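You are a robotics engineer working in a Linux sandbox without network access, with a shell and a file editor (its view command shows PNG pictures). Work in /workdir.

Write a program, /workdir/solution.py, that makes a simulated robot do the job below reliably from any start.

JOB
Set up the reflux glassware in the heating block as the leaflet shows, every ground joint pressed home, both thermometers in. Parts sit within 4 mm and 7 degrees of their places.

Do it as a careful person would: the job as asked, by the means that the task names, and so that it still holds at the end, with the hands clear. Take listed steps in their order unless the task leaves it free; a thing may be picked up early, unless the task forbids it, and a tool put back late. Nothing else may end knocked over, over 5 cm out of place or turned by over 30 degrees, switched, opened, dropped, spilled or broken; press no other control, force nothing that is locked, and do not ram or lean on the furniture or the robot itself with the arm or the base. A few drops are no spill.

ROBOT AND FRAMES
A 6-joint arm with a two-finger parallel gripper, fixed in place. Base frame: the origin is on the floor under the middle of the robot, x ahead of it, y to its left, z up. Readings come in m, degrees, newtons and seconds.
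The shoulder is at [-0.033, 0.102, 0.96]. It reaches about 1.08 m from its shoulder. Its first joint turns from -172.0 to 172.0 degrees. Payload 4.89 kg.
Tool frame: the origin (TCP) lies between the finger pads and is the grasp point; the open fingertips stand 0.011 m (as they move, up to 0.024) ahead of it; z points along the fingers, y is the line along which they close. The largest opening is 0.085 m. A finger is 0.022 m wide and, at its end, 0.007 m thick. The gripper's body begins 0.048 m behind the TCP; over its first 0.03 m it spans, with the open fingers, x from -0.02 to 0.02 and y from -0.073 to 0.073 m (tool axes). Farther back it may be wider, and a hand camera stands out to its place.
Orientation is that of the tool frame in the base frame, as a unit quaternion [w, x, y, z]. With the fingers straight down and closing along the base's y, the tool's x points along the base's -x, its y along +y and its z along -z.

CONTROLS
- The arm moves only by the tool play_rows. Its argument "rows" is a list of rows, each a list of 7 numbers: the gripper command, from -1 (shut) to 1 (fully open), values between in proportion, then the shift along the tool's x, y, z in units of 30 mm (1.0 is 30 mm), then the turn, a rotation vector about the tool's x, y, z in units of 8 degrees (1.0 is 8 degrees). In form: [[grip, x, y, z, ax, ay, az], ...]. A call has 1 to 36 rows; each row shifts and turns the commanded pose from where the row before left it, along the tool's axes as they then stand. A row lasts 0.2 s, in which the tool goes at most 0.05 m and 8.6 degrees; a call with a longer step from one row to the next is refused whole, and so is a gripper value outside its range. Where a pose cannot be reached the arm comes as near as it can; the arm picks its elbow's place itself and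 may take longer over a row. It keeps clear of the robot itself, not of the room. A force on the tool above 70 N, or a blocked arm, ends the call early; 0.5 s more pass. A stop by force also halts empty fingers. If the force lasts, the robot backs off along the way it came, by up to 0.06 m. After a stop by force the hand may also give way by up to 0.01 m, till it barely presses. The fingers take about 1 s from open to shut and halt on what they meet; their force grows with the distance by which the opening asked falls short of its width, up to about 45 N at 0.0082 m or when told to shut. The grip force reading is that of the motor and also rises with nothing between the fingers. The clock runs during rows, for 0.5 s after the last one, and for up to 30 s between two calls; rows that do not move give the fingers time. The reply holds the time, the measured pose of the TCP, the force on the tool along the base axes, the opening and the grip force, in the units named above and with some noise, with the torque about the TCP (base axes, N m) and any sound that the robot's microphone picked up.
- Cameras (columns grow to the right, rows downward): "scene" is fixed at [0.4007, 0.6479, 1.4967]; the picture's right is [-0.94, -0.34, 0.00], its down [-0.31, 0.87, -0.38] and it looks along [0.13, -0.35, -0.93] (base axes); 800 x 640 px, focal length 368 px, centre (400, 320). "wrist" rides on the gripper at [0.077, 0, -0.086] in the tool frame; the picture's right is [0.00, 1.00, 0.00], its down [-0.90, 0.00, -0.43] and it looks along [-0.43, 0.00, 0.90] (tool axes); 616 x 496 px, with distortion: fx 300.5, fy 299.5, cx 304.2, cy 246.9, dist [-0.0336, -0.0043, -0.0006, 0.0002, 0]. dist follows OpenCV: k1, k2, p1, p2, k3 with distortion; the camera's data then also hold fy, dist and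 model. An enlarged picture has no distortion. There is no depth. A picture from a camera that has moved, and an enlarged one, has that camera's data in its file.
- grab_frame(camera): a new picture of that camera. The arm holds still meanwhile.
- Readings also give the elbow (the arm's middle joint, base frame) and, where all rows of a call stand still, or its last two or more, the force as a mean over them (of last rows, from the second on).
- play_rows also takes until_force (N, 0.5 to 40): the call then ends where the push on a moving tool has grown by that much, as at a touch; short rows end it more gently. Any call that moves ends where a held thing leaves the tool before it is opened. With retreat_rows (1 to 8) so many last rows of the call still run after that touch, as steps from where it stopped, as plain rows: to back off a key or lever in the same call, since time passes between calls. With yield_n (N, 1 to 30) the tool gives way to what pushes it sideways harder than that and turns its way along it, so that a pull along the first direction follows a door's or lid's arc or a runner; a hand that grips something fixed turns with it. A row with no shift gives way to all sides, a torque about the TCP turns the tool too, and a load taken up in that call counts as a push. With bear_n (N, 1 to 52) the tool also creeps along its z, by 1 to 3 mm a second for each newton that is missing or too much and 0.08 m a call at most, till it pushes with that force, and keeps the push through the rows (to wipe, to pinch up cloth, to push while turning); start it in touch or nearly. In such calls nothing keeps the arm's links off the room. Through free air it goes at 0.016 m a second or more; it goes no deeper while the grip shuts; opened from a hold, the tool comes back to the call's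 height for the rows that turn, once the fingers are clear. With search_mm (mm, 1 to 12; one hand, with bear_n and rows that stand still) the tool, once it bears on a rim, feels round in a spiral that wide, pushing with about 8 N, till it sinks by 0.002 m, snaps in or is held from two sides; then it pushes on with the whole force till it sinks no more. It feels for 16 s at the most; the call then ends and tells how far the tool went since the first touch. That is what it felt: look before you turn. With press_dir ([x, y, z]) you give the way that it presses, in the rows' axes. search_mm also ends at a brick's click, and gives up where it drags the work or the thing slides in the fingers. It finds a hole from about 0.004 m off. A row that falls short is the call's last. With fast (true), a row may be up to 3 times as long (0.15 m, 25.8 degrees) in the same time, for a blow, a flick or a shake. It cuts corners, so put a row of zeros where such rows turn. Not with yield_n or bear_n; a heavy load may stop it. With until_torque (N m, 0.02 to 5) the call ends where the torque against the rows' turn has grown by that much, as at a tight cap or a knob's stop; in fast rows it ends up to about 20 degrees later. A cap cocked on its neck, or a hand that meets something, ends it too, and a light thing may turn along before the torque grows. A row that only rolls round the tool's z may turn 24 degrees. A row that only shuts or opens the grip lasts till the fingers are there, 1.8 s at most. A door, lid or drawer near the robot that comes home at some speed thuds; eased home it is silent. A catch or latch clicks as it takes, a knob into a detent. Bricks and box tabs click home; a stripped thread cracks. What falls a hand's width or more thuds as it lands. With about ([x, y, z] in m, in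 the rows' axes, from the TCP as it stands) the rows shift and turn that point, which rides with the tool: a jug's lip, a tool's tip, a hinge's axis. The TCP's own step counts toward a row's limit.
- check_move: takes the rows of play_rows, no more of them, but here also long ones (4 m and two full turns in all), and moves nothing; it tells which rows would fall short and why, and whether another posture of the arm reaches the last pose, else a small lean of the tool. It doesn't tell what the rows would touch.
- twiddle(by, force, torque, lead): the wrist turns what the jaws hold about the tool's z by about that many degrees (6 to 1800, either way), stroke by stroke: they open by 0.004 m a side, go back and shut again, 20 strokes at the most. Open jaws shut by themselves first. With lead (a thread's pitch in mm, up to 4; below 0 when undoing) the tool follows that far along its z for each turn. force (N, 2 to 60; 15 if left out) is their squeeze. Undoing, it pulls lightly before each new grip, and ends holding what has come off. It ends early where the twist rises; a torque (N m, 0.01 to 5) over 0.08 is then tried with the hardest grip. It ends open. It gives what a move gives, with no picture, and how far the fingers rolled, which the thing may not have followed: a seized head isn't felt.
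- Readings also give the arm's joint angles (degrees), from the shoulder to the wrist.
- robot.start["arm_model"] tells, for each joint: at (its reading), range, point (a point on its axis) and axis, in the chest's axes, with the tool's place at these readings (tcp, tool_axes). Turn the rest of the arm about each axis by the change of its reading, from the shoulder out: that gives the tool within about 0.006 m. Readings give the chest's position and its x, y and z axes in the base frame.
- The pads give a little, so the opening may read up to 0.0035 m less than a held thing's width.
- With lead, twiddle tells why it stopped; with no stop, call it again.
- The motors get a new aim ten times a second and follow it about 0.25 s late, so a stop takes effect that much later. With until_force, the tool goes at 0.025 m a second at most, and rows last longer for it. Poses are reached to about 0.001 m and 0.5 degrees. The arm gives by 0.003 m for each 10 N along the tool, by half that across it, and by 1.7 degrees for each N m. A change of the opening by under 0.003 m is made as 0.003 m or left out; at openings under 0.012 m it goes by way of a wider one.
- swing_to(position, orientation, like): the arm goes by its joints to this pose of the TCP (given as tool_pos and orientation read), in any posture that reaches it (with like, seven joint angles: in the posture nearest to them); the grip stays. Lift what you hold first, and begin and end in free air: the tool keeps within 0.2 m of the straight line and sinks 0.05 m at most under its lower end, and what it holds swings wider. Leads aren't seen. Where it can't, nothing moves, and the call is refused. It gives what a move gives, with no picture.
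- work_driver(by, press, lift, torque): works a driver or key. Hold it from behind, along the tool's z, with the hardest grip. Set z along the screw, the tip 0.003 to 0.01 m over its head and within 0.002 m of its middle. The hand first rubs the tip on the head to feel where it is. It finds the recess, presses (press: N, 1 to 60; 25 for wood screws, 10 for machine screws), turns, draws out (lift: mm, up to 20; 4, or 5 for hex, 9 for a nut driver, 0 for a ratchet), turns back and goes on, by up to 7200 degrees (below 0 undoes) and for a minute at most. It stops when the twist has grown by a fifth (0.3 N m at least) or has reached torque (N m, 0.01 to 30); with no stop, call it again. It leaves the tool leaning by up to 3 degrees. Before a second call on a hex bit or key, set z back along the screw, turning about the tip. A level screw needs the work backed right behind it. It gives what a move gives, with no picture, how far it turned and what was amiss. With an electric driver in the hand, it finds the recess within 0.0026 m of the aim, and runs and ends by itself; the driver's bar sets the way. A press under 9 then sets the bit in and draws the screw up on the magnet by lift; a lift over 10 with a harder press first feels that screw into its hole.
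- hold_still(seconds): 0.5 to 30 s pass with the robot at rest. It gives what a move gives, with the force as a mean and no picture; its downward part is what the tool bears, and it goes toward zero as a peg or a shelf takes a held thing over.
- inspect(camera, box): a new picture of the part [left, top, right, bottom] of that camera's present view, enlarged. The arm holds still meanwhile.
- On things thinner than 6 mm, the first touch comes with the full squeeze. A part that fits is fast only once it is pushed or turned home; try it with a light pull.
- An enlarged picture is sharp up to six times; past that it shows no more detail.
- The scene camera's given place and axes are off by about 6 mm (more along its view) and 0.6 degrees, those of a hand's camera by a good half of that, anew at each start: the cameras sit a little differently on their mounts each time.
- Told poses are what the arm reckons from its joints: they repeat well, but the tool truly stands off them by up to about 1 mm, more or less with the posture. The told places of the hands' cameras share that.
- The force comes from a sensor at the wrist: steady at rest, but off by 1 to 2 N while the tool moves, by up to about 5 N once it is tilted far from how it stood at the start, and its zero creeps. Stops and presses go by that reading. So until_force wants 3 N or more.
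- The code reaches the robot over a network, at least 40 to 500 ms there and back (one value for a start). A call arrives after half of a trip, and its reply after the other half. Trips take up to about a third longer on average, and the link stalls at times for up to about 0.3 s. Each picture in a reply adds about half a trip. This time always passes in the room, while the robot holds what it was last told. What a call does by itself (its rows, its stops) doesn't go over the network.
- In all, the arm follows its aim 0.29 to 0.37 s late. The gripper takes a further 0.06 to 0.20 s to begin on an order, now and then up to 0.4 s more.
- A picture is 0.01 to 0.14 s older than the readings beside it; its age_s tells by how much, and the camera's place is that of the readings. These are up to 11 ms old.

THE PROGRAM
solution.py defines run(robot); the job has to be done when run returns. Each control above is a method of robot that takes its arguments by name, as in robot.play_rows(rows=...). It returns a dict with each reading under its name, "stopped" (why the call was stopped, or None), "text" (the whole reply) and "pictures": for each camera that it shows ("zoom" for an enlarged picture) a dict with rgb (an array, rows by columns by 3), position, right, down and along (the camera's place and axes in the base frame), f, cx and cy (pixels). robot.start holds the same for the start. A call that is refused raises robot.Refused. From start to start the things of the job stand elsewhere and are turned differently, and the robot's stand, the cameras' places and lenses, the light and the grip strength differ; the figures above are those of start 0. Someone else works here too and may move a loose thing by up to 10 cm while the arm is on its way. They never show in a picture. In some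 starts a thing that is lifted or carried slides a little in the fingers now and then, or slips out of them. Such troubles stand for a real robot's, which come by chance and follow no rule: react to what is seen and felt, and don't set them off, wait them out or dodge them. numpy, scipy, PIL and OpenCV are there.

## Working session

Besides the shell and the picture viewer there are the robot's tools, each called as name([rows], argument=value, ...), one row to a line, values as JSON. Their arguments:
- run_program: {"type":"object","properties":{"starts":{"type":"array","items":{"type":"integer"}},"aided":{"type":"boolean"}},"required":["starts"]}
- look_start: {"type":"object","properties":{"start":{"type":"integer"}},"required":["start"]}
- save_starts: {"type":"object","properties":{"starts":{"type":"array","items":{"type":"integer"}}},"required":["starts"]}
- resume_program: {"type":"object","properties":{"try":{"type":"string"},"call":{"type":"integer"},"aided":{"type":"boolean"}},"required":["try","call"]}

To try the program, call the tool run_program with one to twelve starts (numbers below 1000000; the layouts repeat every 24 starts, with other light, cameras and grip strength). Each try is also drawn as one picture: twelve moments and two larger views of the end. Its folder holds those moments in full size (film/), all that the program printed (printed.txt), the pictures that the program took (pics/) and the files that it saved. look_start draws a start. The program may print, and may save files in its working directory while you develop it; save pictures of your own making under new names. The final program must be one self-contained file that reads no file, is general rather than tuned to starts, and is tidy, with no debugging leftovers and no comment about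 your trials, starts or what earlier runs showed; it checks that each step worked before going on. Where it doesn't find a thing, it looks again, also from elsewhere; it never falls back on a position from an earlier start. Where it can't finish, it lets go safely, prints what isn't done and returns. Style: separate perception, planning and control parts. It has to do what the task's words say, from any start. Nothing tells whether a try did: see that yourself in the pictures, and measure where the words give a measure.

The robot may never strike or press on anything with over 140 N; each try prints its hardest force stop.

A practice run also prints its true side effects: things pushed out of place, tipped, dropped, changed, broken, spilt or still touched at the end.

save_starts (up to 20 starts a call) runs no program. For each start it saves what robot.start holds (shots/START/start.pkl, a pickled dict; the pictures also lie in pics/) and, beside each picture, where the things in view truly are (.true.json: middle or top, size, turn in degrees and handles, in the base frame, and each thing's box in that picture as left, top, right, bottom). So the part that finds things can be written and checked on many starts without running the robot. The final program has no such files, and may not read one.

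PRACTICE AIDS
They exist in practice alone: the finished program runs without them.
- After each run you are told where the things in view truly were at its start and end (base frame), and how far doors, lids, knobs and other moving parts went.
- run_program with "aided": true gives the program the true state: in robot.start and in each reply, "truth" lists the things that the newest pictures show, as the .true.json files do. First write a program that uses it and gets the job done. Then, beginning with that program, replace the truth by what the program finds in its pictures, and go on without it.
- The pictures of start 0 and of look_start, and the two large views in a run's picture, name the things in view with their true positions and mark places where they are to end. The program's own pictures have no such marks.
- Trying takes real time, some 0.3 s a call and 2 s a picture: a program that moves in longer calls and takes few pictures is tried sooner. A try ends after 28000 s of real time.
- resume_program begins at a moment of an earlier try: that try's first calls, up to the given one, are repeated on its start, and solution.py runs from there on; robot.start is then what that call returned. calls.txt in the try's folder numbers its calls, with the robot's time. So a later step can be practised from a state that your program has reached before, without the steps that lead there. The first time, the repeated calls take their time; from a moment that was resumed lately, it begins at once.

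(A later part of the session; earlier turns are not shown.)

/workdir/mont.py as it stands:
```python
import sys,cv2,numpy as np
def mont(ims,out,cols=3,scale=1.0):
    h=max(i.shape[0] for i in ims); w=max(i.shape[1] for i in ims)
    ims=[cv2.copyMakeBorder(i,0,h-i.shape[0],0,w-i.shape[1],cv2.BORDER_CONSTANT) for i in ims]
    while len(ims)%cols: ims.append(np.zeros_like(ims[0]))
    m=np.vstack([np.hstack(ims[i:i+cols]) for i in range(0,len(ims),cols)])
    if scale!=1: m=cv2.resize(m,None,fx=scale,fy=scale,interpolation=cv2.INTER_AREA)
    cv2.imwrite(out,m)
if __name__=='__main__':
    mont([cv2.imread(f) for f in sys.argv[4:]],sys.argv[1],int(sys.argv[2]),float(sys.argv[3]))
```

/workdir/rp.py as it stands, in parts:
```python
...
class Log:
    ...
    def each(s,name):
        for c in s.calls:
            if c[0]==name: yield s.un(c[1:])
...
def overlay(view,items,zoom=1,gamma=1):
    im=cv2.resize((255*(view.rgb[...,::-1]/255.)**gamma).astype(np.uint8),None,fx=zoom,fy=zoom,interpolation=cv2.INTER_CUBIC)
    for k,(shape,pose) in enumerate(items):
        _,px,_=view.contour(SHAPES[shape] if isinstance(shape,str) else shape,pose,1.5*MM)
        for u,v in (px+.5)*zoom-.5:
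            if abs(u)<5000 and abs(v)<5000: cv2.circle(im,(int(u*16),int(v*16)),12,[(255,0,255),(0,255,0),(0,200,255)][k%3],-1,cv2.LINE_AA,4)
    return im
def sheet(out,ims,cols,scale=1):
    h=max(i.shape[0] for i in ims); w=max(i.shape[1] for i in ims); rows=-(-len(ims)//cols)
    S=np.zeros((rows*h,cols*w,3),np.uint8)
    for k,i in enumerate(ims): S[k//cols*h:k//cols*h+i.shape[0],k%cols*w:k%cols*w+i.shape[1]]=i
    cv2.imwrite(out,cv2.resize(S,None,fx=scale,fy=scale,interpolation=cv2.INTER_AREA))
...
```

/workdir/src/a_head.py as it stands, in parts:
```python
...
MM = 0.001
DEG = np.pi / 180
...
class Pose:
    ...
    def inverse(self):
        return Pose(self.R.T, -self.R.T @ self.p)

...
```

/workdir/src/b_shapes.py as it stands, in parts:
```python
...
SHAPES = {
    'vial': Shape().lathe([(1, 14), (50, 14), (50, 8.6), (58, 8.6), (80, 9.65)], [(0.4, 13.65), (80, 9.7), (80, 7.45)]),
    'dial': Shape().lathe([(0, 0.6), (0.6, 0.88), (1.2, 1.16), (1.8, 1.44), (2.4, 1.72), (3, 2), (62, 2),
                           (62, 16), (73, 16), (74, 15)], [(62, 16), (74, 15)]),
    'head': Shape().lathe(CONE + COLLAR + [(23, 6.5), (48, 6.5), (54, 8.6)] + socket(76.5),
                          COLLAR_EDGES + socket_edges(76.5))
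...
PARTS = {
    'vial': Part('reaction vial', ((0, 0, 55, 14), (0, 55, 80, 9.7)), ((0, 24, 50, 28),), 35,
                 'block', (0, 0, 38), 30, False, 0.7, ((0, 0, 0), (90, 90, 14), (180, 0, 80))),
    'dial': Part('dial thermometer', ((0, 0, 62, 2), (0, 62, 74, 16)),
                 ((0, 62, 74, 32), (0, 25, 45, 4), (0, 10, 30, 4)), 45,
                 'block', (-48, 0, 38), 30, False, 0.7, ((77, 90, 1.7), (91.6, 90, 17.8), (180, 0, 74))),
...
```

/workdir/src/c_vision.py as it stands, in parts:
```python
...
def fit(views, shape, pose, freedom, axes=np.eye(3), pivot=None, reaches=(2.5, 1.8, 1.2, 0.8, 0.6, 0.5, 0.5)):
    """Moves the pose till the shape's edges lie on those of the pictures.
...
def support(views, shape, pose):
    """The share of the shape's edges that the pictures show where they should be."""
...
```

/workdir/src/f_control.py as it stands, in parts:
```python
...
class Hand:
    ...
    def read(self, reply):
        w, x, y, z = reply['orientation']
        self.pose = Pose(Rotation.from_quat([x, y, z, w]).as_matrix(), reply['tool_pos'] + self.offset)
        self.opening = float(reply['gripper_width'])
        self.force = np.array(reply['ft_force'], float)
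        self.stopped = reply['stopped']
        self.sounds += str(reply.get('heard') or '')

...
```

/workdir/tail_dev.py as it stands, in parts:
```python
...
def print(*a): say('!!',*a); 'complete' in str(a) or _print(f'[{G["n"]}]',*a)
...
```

```bash
cd /workdir && cp -r src src_042; cut -c1-190 runs/042_start44/verbose.txt | head -110; echo; cut -c1-190 runs/042_start46/verbose.txt | sed -n '1,20p'; cut -c1-190 runs/042_start46/verbose.txt | sed -n '/== tube/,$p'
```

```text
[ 22 p11 ]    find_block_and_leaflet ['leaflet', 'block'] 8.1s
[ 22 p11 ]    place_block err [ 1.7 -1.7  0.2] tilt 0.0/0 yaw 70.0/70.0 0.0s
[ 29 p14 ]    calibrate [-0.  -0.5  0.6] [ 0.  -0.1  0. ] z 0.7397 err [ 0.8 -1.  -0.1] tilt 0.0/0 yaw 70.0/70.0 0.93 0.92 0.92 0.7s
[ 29 p14 ]    place_block err [ 0.8 -1.  -0.1] tilt 0.0/0 yaw 70.0/70.0 0.0s
[ 29 p14 ]    find_racks {'short rack': array([439.6, 798.7, 739.7]), 'long rack': array([783.9, 399.5, 739.7])} 7.5s
[ 33 p16 ]    find_in_rack condenser 1.45 0.2s
[ 33 p16 ]    find_in_rack stem 0.90 0.2s
[ 46 p22 ]    calibrate [-0.1 -1.1  1.1] [-0.  -0.1 -0.1] z 0.7392 err [ 0.8 -0.9 -0.7] tilt 0.0/0 yaw 70.1/70.0 0.95 0.94 0.94 0.92 0.95 0.95 1.3s
[ 46 p22 ]    place_block err [ 0.8 -0.9 -0.7] tilt 0.0/0 yaw 70.1/70.0 0.0s
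[ 46 p22 ]    find_in_rack condenser 1.45 0.3s
[ 46 p22 ]    find_in_rack stem 0.89 0.2s
[ 46 p22 ]    unknown_spots 5 0.2s
[ 56 p27 ]    find_on_bench vial 0.98 0.97 0.58 0.53 err [ 0.1 -0.3 -0.7] tilt 0.0/0 2.5s
[ 56 p27 ]    find_on_bench dial 0.76 0.41 0.39 0.38 err [ 0.7 -1.6 -2.3] tilt 45.1/44 13.3s
[ 56 p27 ]    find_on_bench head 0.88 0.42 0.42 0.40 err [ 0.4 -1.3 -0.2] tilt 90.0/90 yaw -179.6/-180.0 5.6s
[ 56 p27 ]    find_on_bench adapter 0.99 0.68 0.48 err [ 0.6 -0.9 -0.6] tilt 90.0/90 0.6s
[ 56 p27 ]    find_on_bench tube 0.87 0.65 0.64 0.34 err [ 0.4 -1.  -0.2] tilt 90.0/90 2.3s
[ 56 p27 ] == vial clock 133 cpu 57 rss 352
[ 58 p28 ]    find_on_bench vial 1.01 0.62 0.50 0.28 err [ 0.2 -0.1 -0.7] tilt 0.0/0 0.4s
[ 60 p29 ]    refine vial 0.93 err [ 0.2 -0.1 -0.7] tilt 0.0/0 0.2s
[ 60 p29 ]    grasp_to_mount vial cost 0.0 lean 0 open 14 4.2s
[ 63 p30 ]    still_there vial True 0.89 0.1s
[ 65 p30 ]    close_on [ 0.3 -0.3 -0.7] w 28.0 F [ 0.3 -0.5  0.1] 0.0s
[ 68 p31 ]    place_block err [ 0.5 -0.9 -0.7] tilt 0.0/0 yaw 70.1/70.0 0.0s
[ 68 p31 ]    regard_carrier vial 0.91 0.92 0.2s
[ 70 p33 ]    find_in_hand vial d [0.2 0.5 0.1] [-0.  -0.1  0. ] prior err [ 0.7 -1.1 -0.5] tilt 0.2/0 post err [ 0.4 -0.9 -0.4] tilt 0.1/0 0.7s
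[ 76 p33 ]    move touch(4) to seat [ 0.7  0.2 -0. ] F [ 0.7 -0.2  0.1] w 27.6 0.0s
[ 85 p37 ]    place_block err [ 0.9 -0.5 -0.7] tilt 0.0/0 yaw 70.1/70.0 0.0s
[ 85 p37 ]    find_stack lean [0.1 0.2] yaw -0.0 vial err [ 0.1 -0.8 -0.6] tilt 0.3/0 0.5s
[ 85 p37 ]    find_in_seat vial 0.91 proud 0.1 err [ 0.1 -0.8 -0.6] tilt 0.3/0 0.1s
[ 85 p37 ] == dial clock 216 cpu 68 rss 370
[ 87 p38 ]    find_on_bench dial 0.64 0.30 0.26 0.25 err [ 1.1 -1.7 -0.7] tilt 44.6/44 1.5s
[ 89 p39 ]    find_on_bench dial 0.71 0.52 0.27 0.23 err [ 0.3 -1.3 -0.4] tilt 44.1/44 2.8s
[ 89 p39 ]    refine dial 1.02 err [ 0.3 -1.2 -0.4] tilt 44.2/44 0.1s
[ 89 p39 ]    grasp_to_mount dial cost 4.2 lean 21 open 14 2.9s
[ 92 p40 ]    still_there dial True 0.70 0.1s
[ 94 p40 ]    close_on [ 0.1 -0.7 -0.6] w 31.1 F [-4.5  1.  -4.9] 0.0s
[ 97 p41 ]    place_block err [ 0.8 -1.  -0.7] tilt 0.0/0 yaw 70.1/70.0 0.0s
[ 97 p41 ]    regard_carrier dial 0.89 0.89 0.2s
[ 99 p43 ]    find_in_hand dial d [ 0.4  0.  -1.2] [-0.2  0.  -0.1] prior err [ 0.2 -1.3  2.7] tilt 0.3/3 post err [ 0.4 -1.4  1.6] tilt 0.5/3 0.7s
[103 p43 ]    move touch(4) to seat [-0.1 -0.1 32.5] F [-0.7  0.3 -1. ] w 31.1 0.0s
[105 p44 ]    place_block err [ 0.8 -0.8 -0.7] tilt 0.0/0 yaw 70.1/70.0 0.0s
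[105 p44 ]    regard_carrier dial 0.89 0.88 0.2s
[107 p46 ]    find_in_hand dial d [ 0.3 -0.6 -4. ] [-0.2  0.1 -0.1] prior err [ 0.3 -1.9  3.1] tilt 0.4/3 post err [ 0.3 -2.5 -0.9] tilt 0.3/3 0.7s
[111 p46 ]    move touch(4) to seat [ 0.7  0.3 29.9] F [-1.1  0.6 -1. ] w 31.1 0.0s
[113 p47 ]    place_block err [ 0.6 -0.8 -0.7] tilt 0.0/0 yaw 70.1/70.0 0.0s
[113 p47 ]    regard_carrier dial 0.87 0.88 0.2s
[115 p49 ]    find_in_hand dial d [ 0.4 -0.  -4. ] [-0.2  0.6 -0.1] prior err [ 0.1 -1.9  3.2] tilt 0.5/3 post err [ 0.2 -2.4 -0.8] tilt 0.6/3 1.0s
[122 p49 ]    move touch(4) to seat [-1.1  1.1 29.6] F [-1.3  0.6 -1.5] w 31.1 0.0s
[124 p50 ]    place_block err [ 0.6 -0.8 -0.7] tilt 0.0/0 yaw 70.1/70.0 0.0s
[124 p50 ]    regard_carrier dial 0.88 0.88 0.2s
[126 p52 ]    find_in_hand dial d [ 0.3 -0.5 -3.9] [-0.2  0.1 -0.1] prior err [-0.1 -1.   3.4] tilt 0.7/2 post err [-0.1 -1.7 -0.5] tilt 0.6/2 0.8s
[130 p52 ]    move touch(4) to seat [ 0.4  0.9 29.8] F [-0.7  0.4 -1. ] w 31.1 0.0s
[132 p53 ]    place_block err [ 0.8 -0.8 -0.7] tilt 0.0/0 yaw 70.1/70.0 0.0s
[132 p53 ]    regard_carrier dial 0.87 0.87 0.2s
[134 p55 ]    find_in_hand dial d [ 0.3 -0.6 -3.9] [-0.2  0.1 -0.1] prior err [-0.6 -1.   3.5] tilt 0.3/3 post err [-0.6 -1.7 -0.4] tilt 0.3/3 0.9s
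[139 p55 ]    move touch(4) to seat [ 1.  -1.2 29.9] F [-1.   0.5 -0.8] w 31.1 0.0s
[140 p55 ] !! Setback with the dial thermometer: its hole in the heating block was not found.
[168 p66 ]    find_block_and_leaflet ['leaflet', 'block'] 9.0s
[168 p66 ]    place_block err [ 1.1 -1.  -0.7] tilt 0.0/0 yaw 70.0/70.0 0.0s
[174 p69 ]    calibrate [-0.7  0.3  1. ] [ 0.2 -0.  -0.4] z 0.7395 err [ 0.9 -1.1 -0.4] tilt 0.0/0 yaw 70.4/70.0 0.89 0.88 0.88 0.6s
[174 p69 ]    place_block err [ 0.9 -1.1 -0.4] tilt 0.0/0 yaw 70.4/70.0 0.0s
[174 p69 ]    find_racks {'short rack': array([439.8, 798.6, 739.5]), 'long rack': array([784.2, 399.8, 739.5])} 6.6s
[178 p71 ]    find_in_rack condenser 1.40 0.2s
[178 p71 ]    find_in_rack stem 0.46 0.2s
[191 p77 ]    calibrate [-0.4 -1.7  0.6] [-0.2 -0.1 -0.1] z 0.7395 err [ 0.8 -0.9 -0.4] tilt 0.0/0 yaw 70.2/70.0 0.80 0.92 0.87 0.88 0.88 0.90 1.1s
[191 p77 ]    place_block err [ 0.8 -0.9 -0.4] tilt 0.0/0 yaw 70.2/70.0 0.0s
[191 p77 ]    find_in_rack condenser 1.41 0.2s
[191 p77 ]    find_in_rack stem 0.83 0.3s
[191 p77 ]    unknown_spots 7 0.1s
[205 p84 ]    find_on_bench dial 1.12 0.79 0.58 0.49 err [ 0.3 -0.4 -0.6] tilt 91.6/92 7.3s
[205 p84 ]    find_on_bench head 0.85 0.45 0.42 0.40 err [ 0.7 -1.2  0.1] tilt 90.0/90 yaw -179.6/-180.0 9.6s
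[205 p84 ]    find_on_bench adapter 0.99 0.56 0.49 err [ 0.6 -0.7 -0.3] tilt 90.0/90 1.1s
[205 p84 ]    find_on_bench tube 0.88 0.63 0.59 0.37 err [ 0.3 -1.1  0.1] tilt 90.0/90 3.7s
[209 p86 ]    place_block err [ 0.9 -1.  -0.4] tilt 0.0/0 yaw 70.2/70.0 0.0s
[209 p86 ]    find_stack lean [-0.3  0.2] yaw -0.0 vial err [ 0.2 -1.  -0.3] tilt 0.4/0 0.1s
[209 p86 ] == dial clock 513 cpu 145 rss 472
[211 p87 ]    find_on_bench dial 1.02 0.77 0.47 0.46 err [ 0.1  0.  -0.6] tilt 91.6/92 0.4s
[213 p88 ]    refine dial 0.99 err [ 0.3 -0.1 -0.7] tilt 91.6/92 0.2s
[213 p88 ]    grasp_to_mount dial cost 1.1 lean 40 open 14 1.4s
[216 p89 ]    still_there dial True 1.14 0.2s
[218 p89 ]    close_on [ 0.4  0.2 -0.5] w 31.5 F [-4.5  1.6 -3.5] 0.0s
[221 p90 ]    place_block err [ 0.4 -1.1 -0.4] tilt 0.0/0 yaw 70.1/70.0 0.0s
[221 p90 ]    regard_carrier dial 0.77 0.79 0.2s
[223 p92 ]    find_in_hand dial d [-0.1  0.1 -0.3] [ 0.1  0.1 -0.1] prior err [ 0.3 -0.7 -0.4] tilt 0.2/0 post err [ 0.3 -0.7 -0.8] tilt 0.2/0 1.1s
[228 p92 ]    move touch(4) to seat [ 0.2 -0.1 -0.4] F [-3.7 -0.3 -1.5] w 31.5 0.0s
[237 p96 ]    place_block err [ 0.7 -1.1 -0.4] tilt 0.0/0 yaw 70.2/70.0 0.0s
[237 p96 ]    find_stack lean [-0.5  0.3] yaw -0.0 vial err [ 0.6 -1.1 -0.3] tilt 0.6/0 0.4s
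[237 p96 ]    find_in_seat dial 1.19 proud 0.3 err [ 1.5 -0.2 -0.4] tilt 0.0/2 0.1s
[237 p96 ] == head clock 571 cpu 154 rss 472
[239 p97 ]    find_on_bench head 0.91 0.28 0.23 0.21 err [ 0.2 -1.1  0.1] tilt 90.0/90 yaw -179.5/-180.0 0.5s
[241 p98 ]    refine head 0.95 err [ 0.1 -1.   0.1] tilt 90.0/90 yaw -179.7/-180.0 0.2s
[241 p98 ]    grasp_to_mount head cost 0.9 lean 45 open 14 0.9s
[244 p99 ]    still_there head True 0.96 0.1s
[246 p99 ]    close_on [-0.6  0.2 -0.2] w 19.2 F [ 1.  -3.7  1.5] 0.0s
[249 p100]    find_stack lean [-1.   0.4] yaw -0.0 vial err [ 0.2 -0.8 -0.3] tilt 1.1/0 0.1s
[249 p100]    regard_carrier head 0.62 0.67 0.2s
[251 p102]    find_in_hand head d [ 0.2 -0.6  0.5] [ 0.1 -0.3 -0.1] prior err [-1.8 -0.7 -0.4] tilt 0.8/3 yaw 80.5/78.0 post err [-1.5 -0.5  0. ] tilt 1.1/3 yaw 80.9/78.0 2.1s
[259 p102]    move touch(4) to seat [0.4 0.4 1.4] F [-4.6 -3.7  0.3] w 19.2 0.0s
[269 p106]    place_block err [ 0.9 -0.9 -0.4] tilt 0.0/0 yaw 70.2/70.0 0.0s
[269 p106]    find_stack lean [0.1 0.3] yaw 5.0 head err [ 1.1 -0.7 -0.6] tilt 0.3/0 yaw 75.1/77.0 1.3s
[269 p106]    find_in_seat head 1.47 proud 0.4 err [ 1.1 -0.7 -0.6] tilt 0.3/0 yaw 75.1/77.0 0.1s
[272 p106]    move touch(4)  F [0.4 0.2 0.5] w 0.0 0.0s
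[273 p106]    heard snap
[274 p106]    press_from_above head 0.6s
[281 p110]    place_block err [ 0.8 -0.9 -0.4] tilt 0.0/0 yaw 70.2/70.0 0.0s
[281 p110]    find_stack lean [0.  0.2] yaw 6.9 head err [ 0.1 -1.1 -0.3] tilt 0.2/0 yaw 77.1/77.0 1.3s
[281 p110]    find_in_seat head 1.48 proud -0.1 err [ 0.1 -1.1 -0.3] tilt 0.2/0 yaw 77.1/77.0 0.1s
[285 p110]    close_on [-0.2  0.  -0.4] w 17.8 F [ 0.1 -0.3  0.3] 0.0s
[288 p110]    turn_stack -6.9 True 0.7s

[ 22 p11 ]    find_block_and_leaflet ['leaflet', 'block'] 8.4s
[ 22 p11 ]    place_block err [-0.5  2.5  0.2] tilt 0.0/0 yaw -125.8/-126.0 0.0s
[ 28 p14 ]    calibrate [ 0.  -5.3  5. ] [-0.7  0.5  0.1] z 0.7382 err [ 3.1  1.1 -1.7] tilt 0.0/0 yaw -126.3/-126.0 0.93 0.91 0.95 0.6s
[ 28 p14 ]    place_block err [ 3.1  1.1 -1.7] tilt 0.0/0 yaw -126.3/-126.0 0.0s
[ 28 p14 ]    find_racks {'short rack': array([606.7, 560.2, 738.2]), 'long rack': array([862. , 228.6, 738.2])} 6.4s
[ 32 p16 ]    find_in_rack condenser 1.44 0.3s
[ 32 p16 ]    find_in_rack stem 0.99 0.3s
[ 45 p22 ]    calibrate [2.9 0.4 3.8] [ 0.1 -0.2  0.3] z 0.7399 err [ 1.7  0.5 -0. ] tilt 0.0/0 yaw -126.7/-126.0 0.96 0.95 0.96 0.96 0.96 0.97 1.4s
[ 45 p22 ]    place_block err [ 1.7  0.5 -0. ] tilt 0.0/0 yaw -126.7/-126.0 0.0s
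[ 45 p22 ]    find_in_rack condenser 1.37 0.2s
[ 45 p22 ]    find_in_rack stem 0.96 0.2s
[ 45 p22 ]    unknown_spots 7 0.3s
[ 59 p29 ]    find_on_bench vial 0.89 0.61 0.58 0.47 err [ 1.6  0.8 -0. ] tilt 0.0/0 4.6s
[ 59 p29 ]    find_on_bench dial 1.02 0.77 0.58 0.56 err [ 1.8  0.  -0.2] tilt 91.6/92 7.7s
[ 59 p29 ]    find_on_bench head 1.25 0.59 0.58 0.49 err [2.4 0.6 0.5] tilt 90.0/90 yaw 45.1/46.0 13.0s
[ 59 p29 ]    find_on_bench adapter 1.00 0.62 0.52 0.49 err [2.  2.  0.1] tilt 90.0/90 1.7s
[ 59 p29 ]    find_on_bench tube 1.06 0.46 0.44 0.42 err [2.3 0.7 0.5] tilt 90.0/90 4.3s
[ 59 p29 ] == vial clock 144 cpu 65 rss 376
[ 61 p30 ]    find_on_bench vial 0.95 0.57 0.29 0.29 err [ 1.2 -0.3 -0. ] tilt 0.0/0 0.3s
[ 63 p31 ]    refine vial 1.02 err [ 1.  0. -0.] tilt 0.0/0 0.2s
[277 p97 ] == tube clock 664 cpu 138 rss 411
[279 p98 ]    find_on_bench tube 0.95 0.70 err [2.  0.8 0.5] tilt 90.0/90 0.3s
[281 p99 ]    refine tube 1.23 err [1.8 0.6 0.5] tilt 90.0/90 0.2s
[281 p99 ]    grasp_to_mount tube None 0.1s
[281 p99 ]    grasp_to_mount tube cost 1.0 lean 38 open 14 1.0s
[281 p99 ]    relaying tube cost 6.5 to [336.8 706.9 750.4] 4.3s
[284 p100]    still_there tube True 1.39 0.1s
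[286 p100]    close_on [ 0.  -0.5 -0.6] w 9.5 F [-0.1  0.2  1.2] 0.0s
[291 p100]    move touch(3) to seat [-370.1  311.6 -214.8] F [0.1 0.3 0.8] w 9.5 0.0s
[296 p101]    find_on_bench tube 1.25 0.74 err [0.9 1.2 0.5] tilt 90.0/90 0.3s
[298 p102]    refine tube 1.32 err [0.9 1.3 0.5] tilt 90.0/90 0.2s
[298 p102]    grasp_to_mount tube cost 1.4 lean 45 open 14 0.8s
[301 p103]    still_there tube True 1.17 0.1s
[303 p103]    close_on [ 0.3 -0.2 -0.4] w 20.7 F [0.  0.9 2.7] 0.0s
[306 p104]    find_stack lean [-0.9 -2.1] yaw -1.4 condenser err [1.5 2.4 1.1] tilt 2.3/1 1.0s
[306 p104]    regard_carrier tube 0.37 0.76 1.1s
[308 p106]    find_in_hand tube d [0.2 0.7 2. ] [ 0.2  0.4 -0.2] prior err [ 0.8 -0.5 -0.1] tilt 2.4/2 post err [ 0.5 -0.   1.9] tilt 2.3/2 1.1s
[314 p106]    move touch(4) to seat [0.1 0.3 2.4] F [ 1.7 -0.4 -0.2] w 20.7 0.0s
[315 p106]    heard snap
[316 p106]    move touch(17) to seat [-0.3 -0.3  0.9] F [ 1.2  0.2 -0.3] w 20.7 0.0s
[325 p110]    place_block err [2.2 0.4 0. ] tilt 0.0/0 yaw -126.9/-126.0 0.0s
[325 p110]    find_stack lean [-1.2 -2.1] yaw -1.4 tube err [ 0.  -1.5  0.8] tilt 2.4/1 4.0s
[325 p110]    find_in_seat tube 1.00 proud 0.3 err [ 0.  -1.5  0.8] tilt 2.4/1 0.1s
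[343 p126]    place_block err [ 2.6 -0.1  0. ] tilt 0.0/0 yaw -126.8/-126.0 0.0s
[343 p126]    find_stack lean [-0.7 -1.4] yaw -1.8 tube err [2.6 0.8 0.3] tilt 1.6/1 18.9s
[343 p126]    find_in_seat vial 0.59 proud -1.6 err [3.4 1.  0.7] tilt 1.6/1 0.1s
[343 p126]    find_in_seat dial 0.81 proud -1.5 err [5.4 0.4 0. ] tilt 0.0/1 0.1s
[343 p126]    find_in_seat head 1.17 proud -0.9 err [2.5 1.1 0.4] tilt 1.6/1 yaw -128.6/-128.0 0.1s
[343 p126]    find_in_seat adapter 0.72 proud -0.8 err [3.2 0.6 0.2] tilt 1.6/1 0.1s
[343 p126]    find_in_seat stem 0.58 proud -1.4 err [3.5 0.2 0.4] tilt 1.6/1 0.1s
[343 p126]    find_in_seat condenser 1.14 proud -0.2 err [2.5 0.7 0.5] tilt 1.6/1 0.1s
[343 p126]    find_in_seat tube 1.05 proud 0.9 err [2.6 0.8 0.3] tilt 1.6/1 0.1s
[345 p127] !! The reflux set-up is complete.
[345 p127] !! snaps 4 END mounted 7 clock 818 cpu 180 rss 504
```

```bash
cd /workdir && cat > e28.py <<'EOF'
exec(open('rp.py').read())
L=Log('042_start44')
C=[c for c in L.each('find_in_hand') if c[0][1]=='dial']
ims=[]
for a,k,r in (C[0],C[1],C[-1]):
    views,name,tool,gripped=a[:4]
    pose=tool@r
    print(r.p/MM,r.axis, gripped.inverse().p/MM)
    f=fit(views,SHAPES[name],pose,[0.5*MM,1*MM,0.5*MM,3*DEG,0.5*DEG,3*DEG],tool.R,PARTS[name].grip,(3,2.5,2,1.5,1,0.7,0.5))
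    print('free',(tool.inverse()@f).p/MM,(tool.inverse()@f).axis,[round(support([v],SHAPES[name],p),2) for p in (pose,f) for v in views])
    ims+=[overlay(v,[(name,pose),(name,f)]) for v in views]
sheet('o.png',ims,2,0.9)
EOF
python e28.py
```

```text
[-26.55   0.44  69.73] [ 0.36 -0.   -0.93] [-0.   -0.1  73.45]
free [-26.72   0.88  70.41] [ 0.35 -0.01 -0.93] [0.83, 0.93, 0.85, 0.94]
[-28.11   0.34  72.14] [ 0.36 -0.   -0.93] [-0.   -0.1  73.45]
free [-27.24   0.83  71.18] [ 0.35 -0.01 -0.93] [0.84, 0.91, 0.84, 0.94]
[41.9  -0.06 64.72] [-0.64  0.   -0.77] [ 0.03  8.92 76.27]
free [41.87 -0.06 64.9 ] [-0.64  0.   -0.77] [0.76, 0.9, 0.76, 0.9]
```

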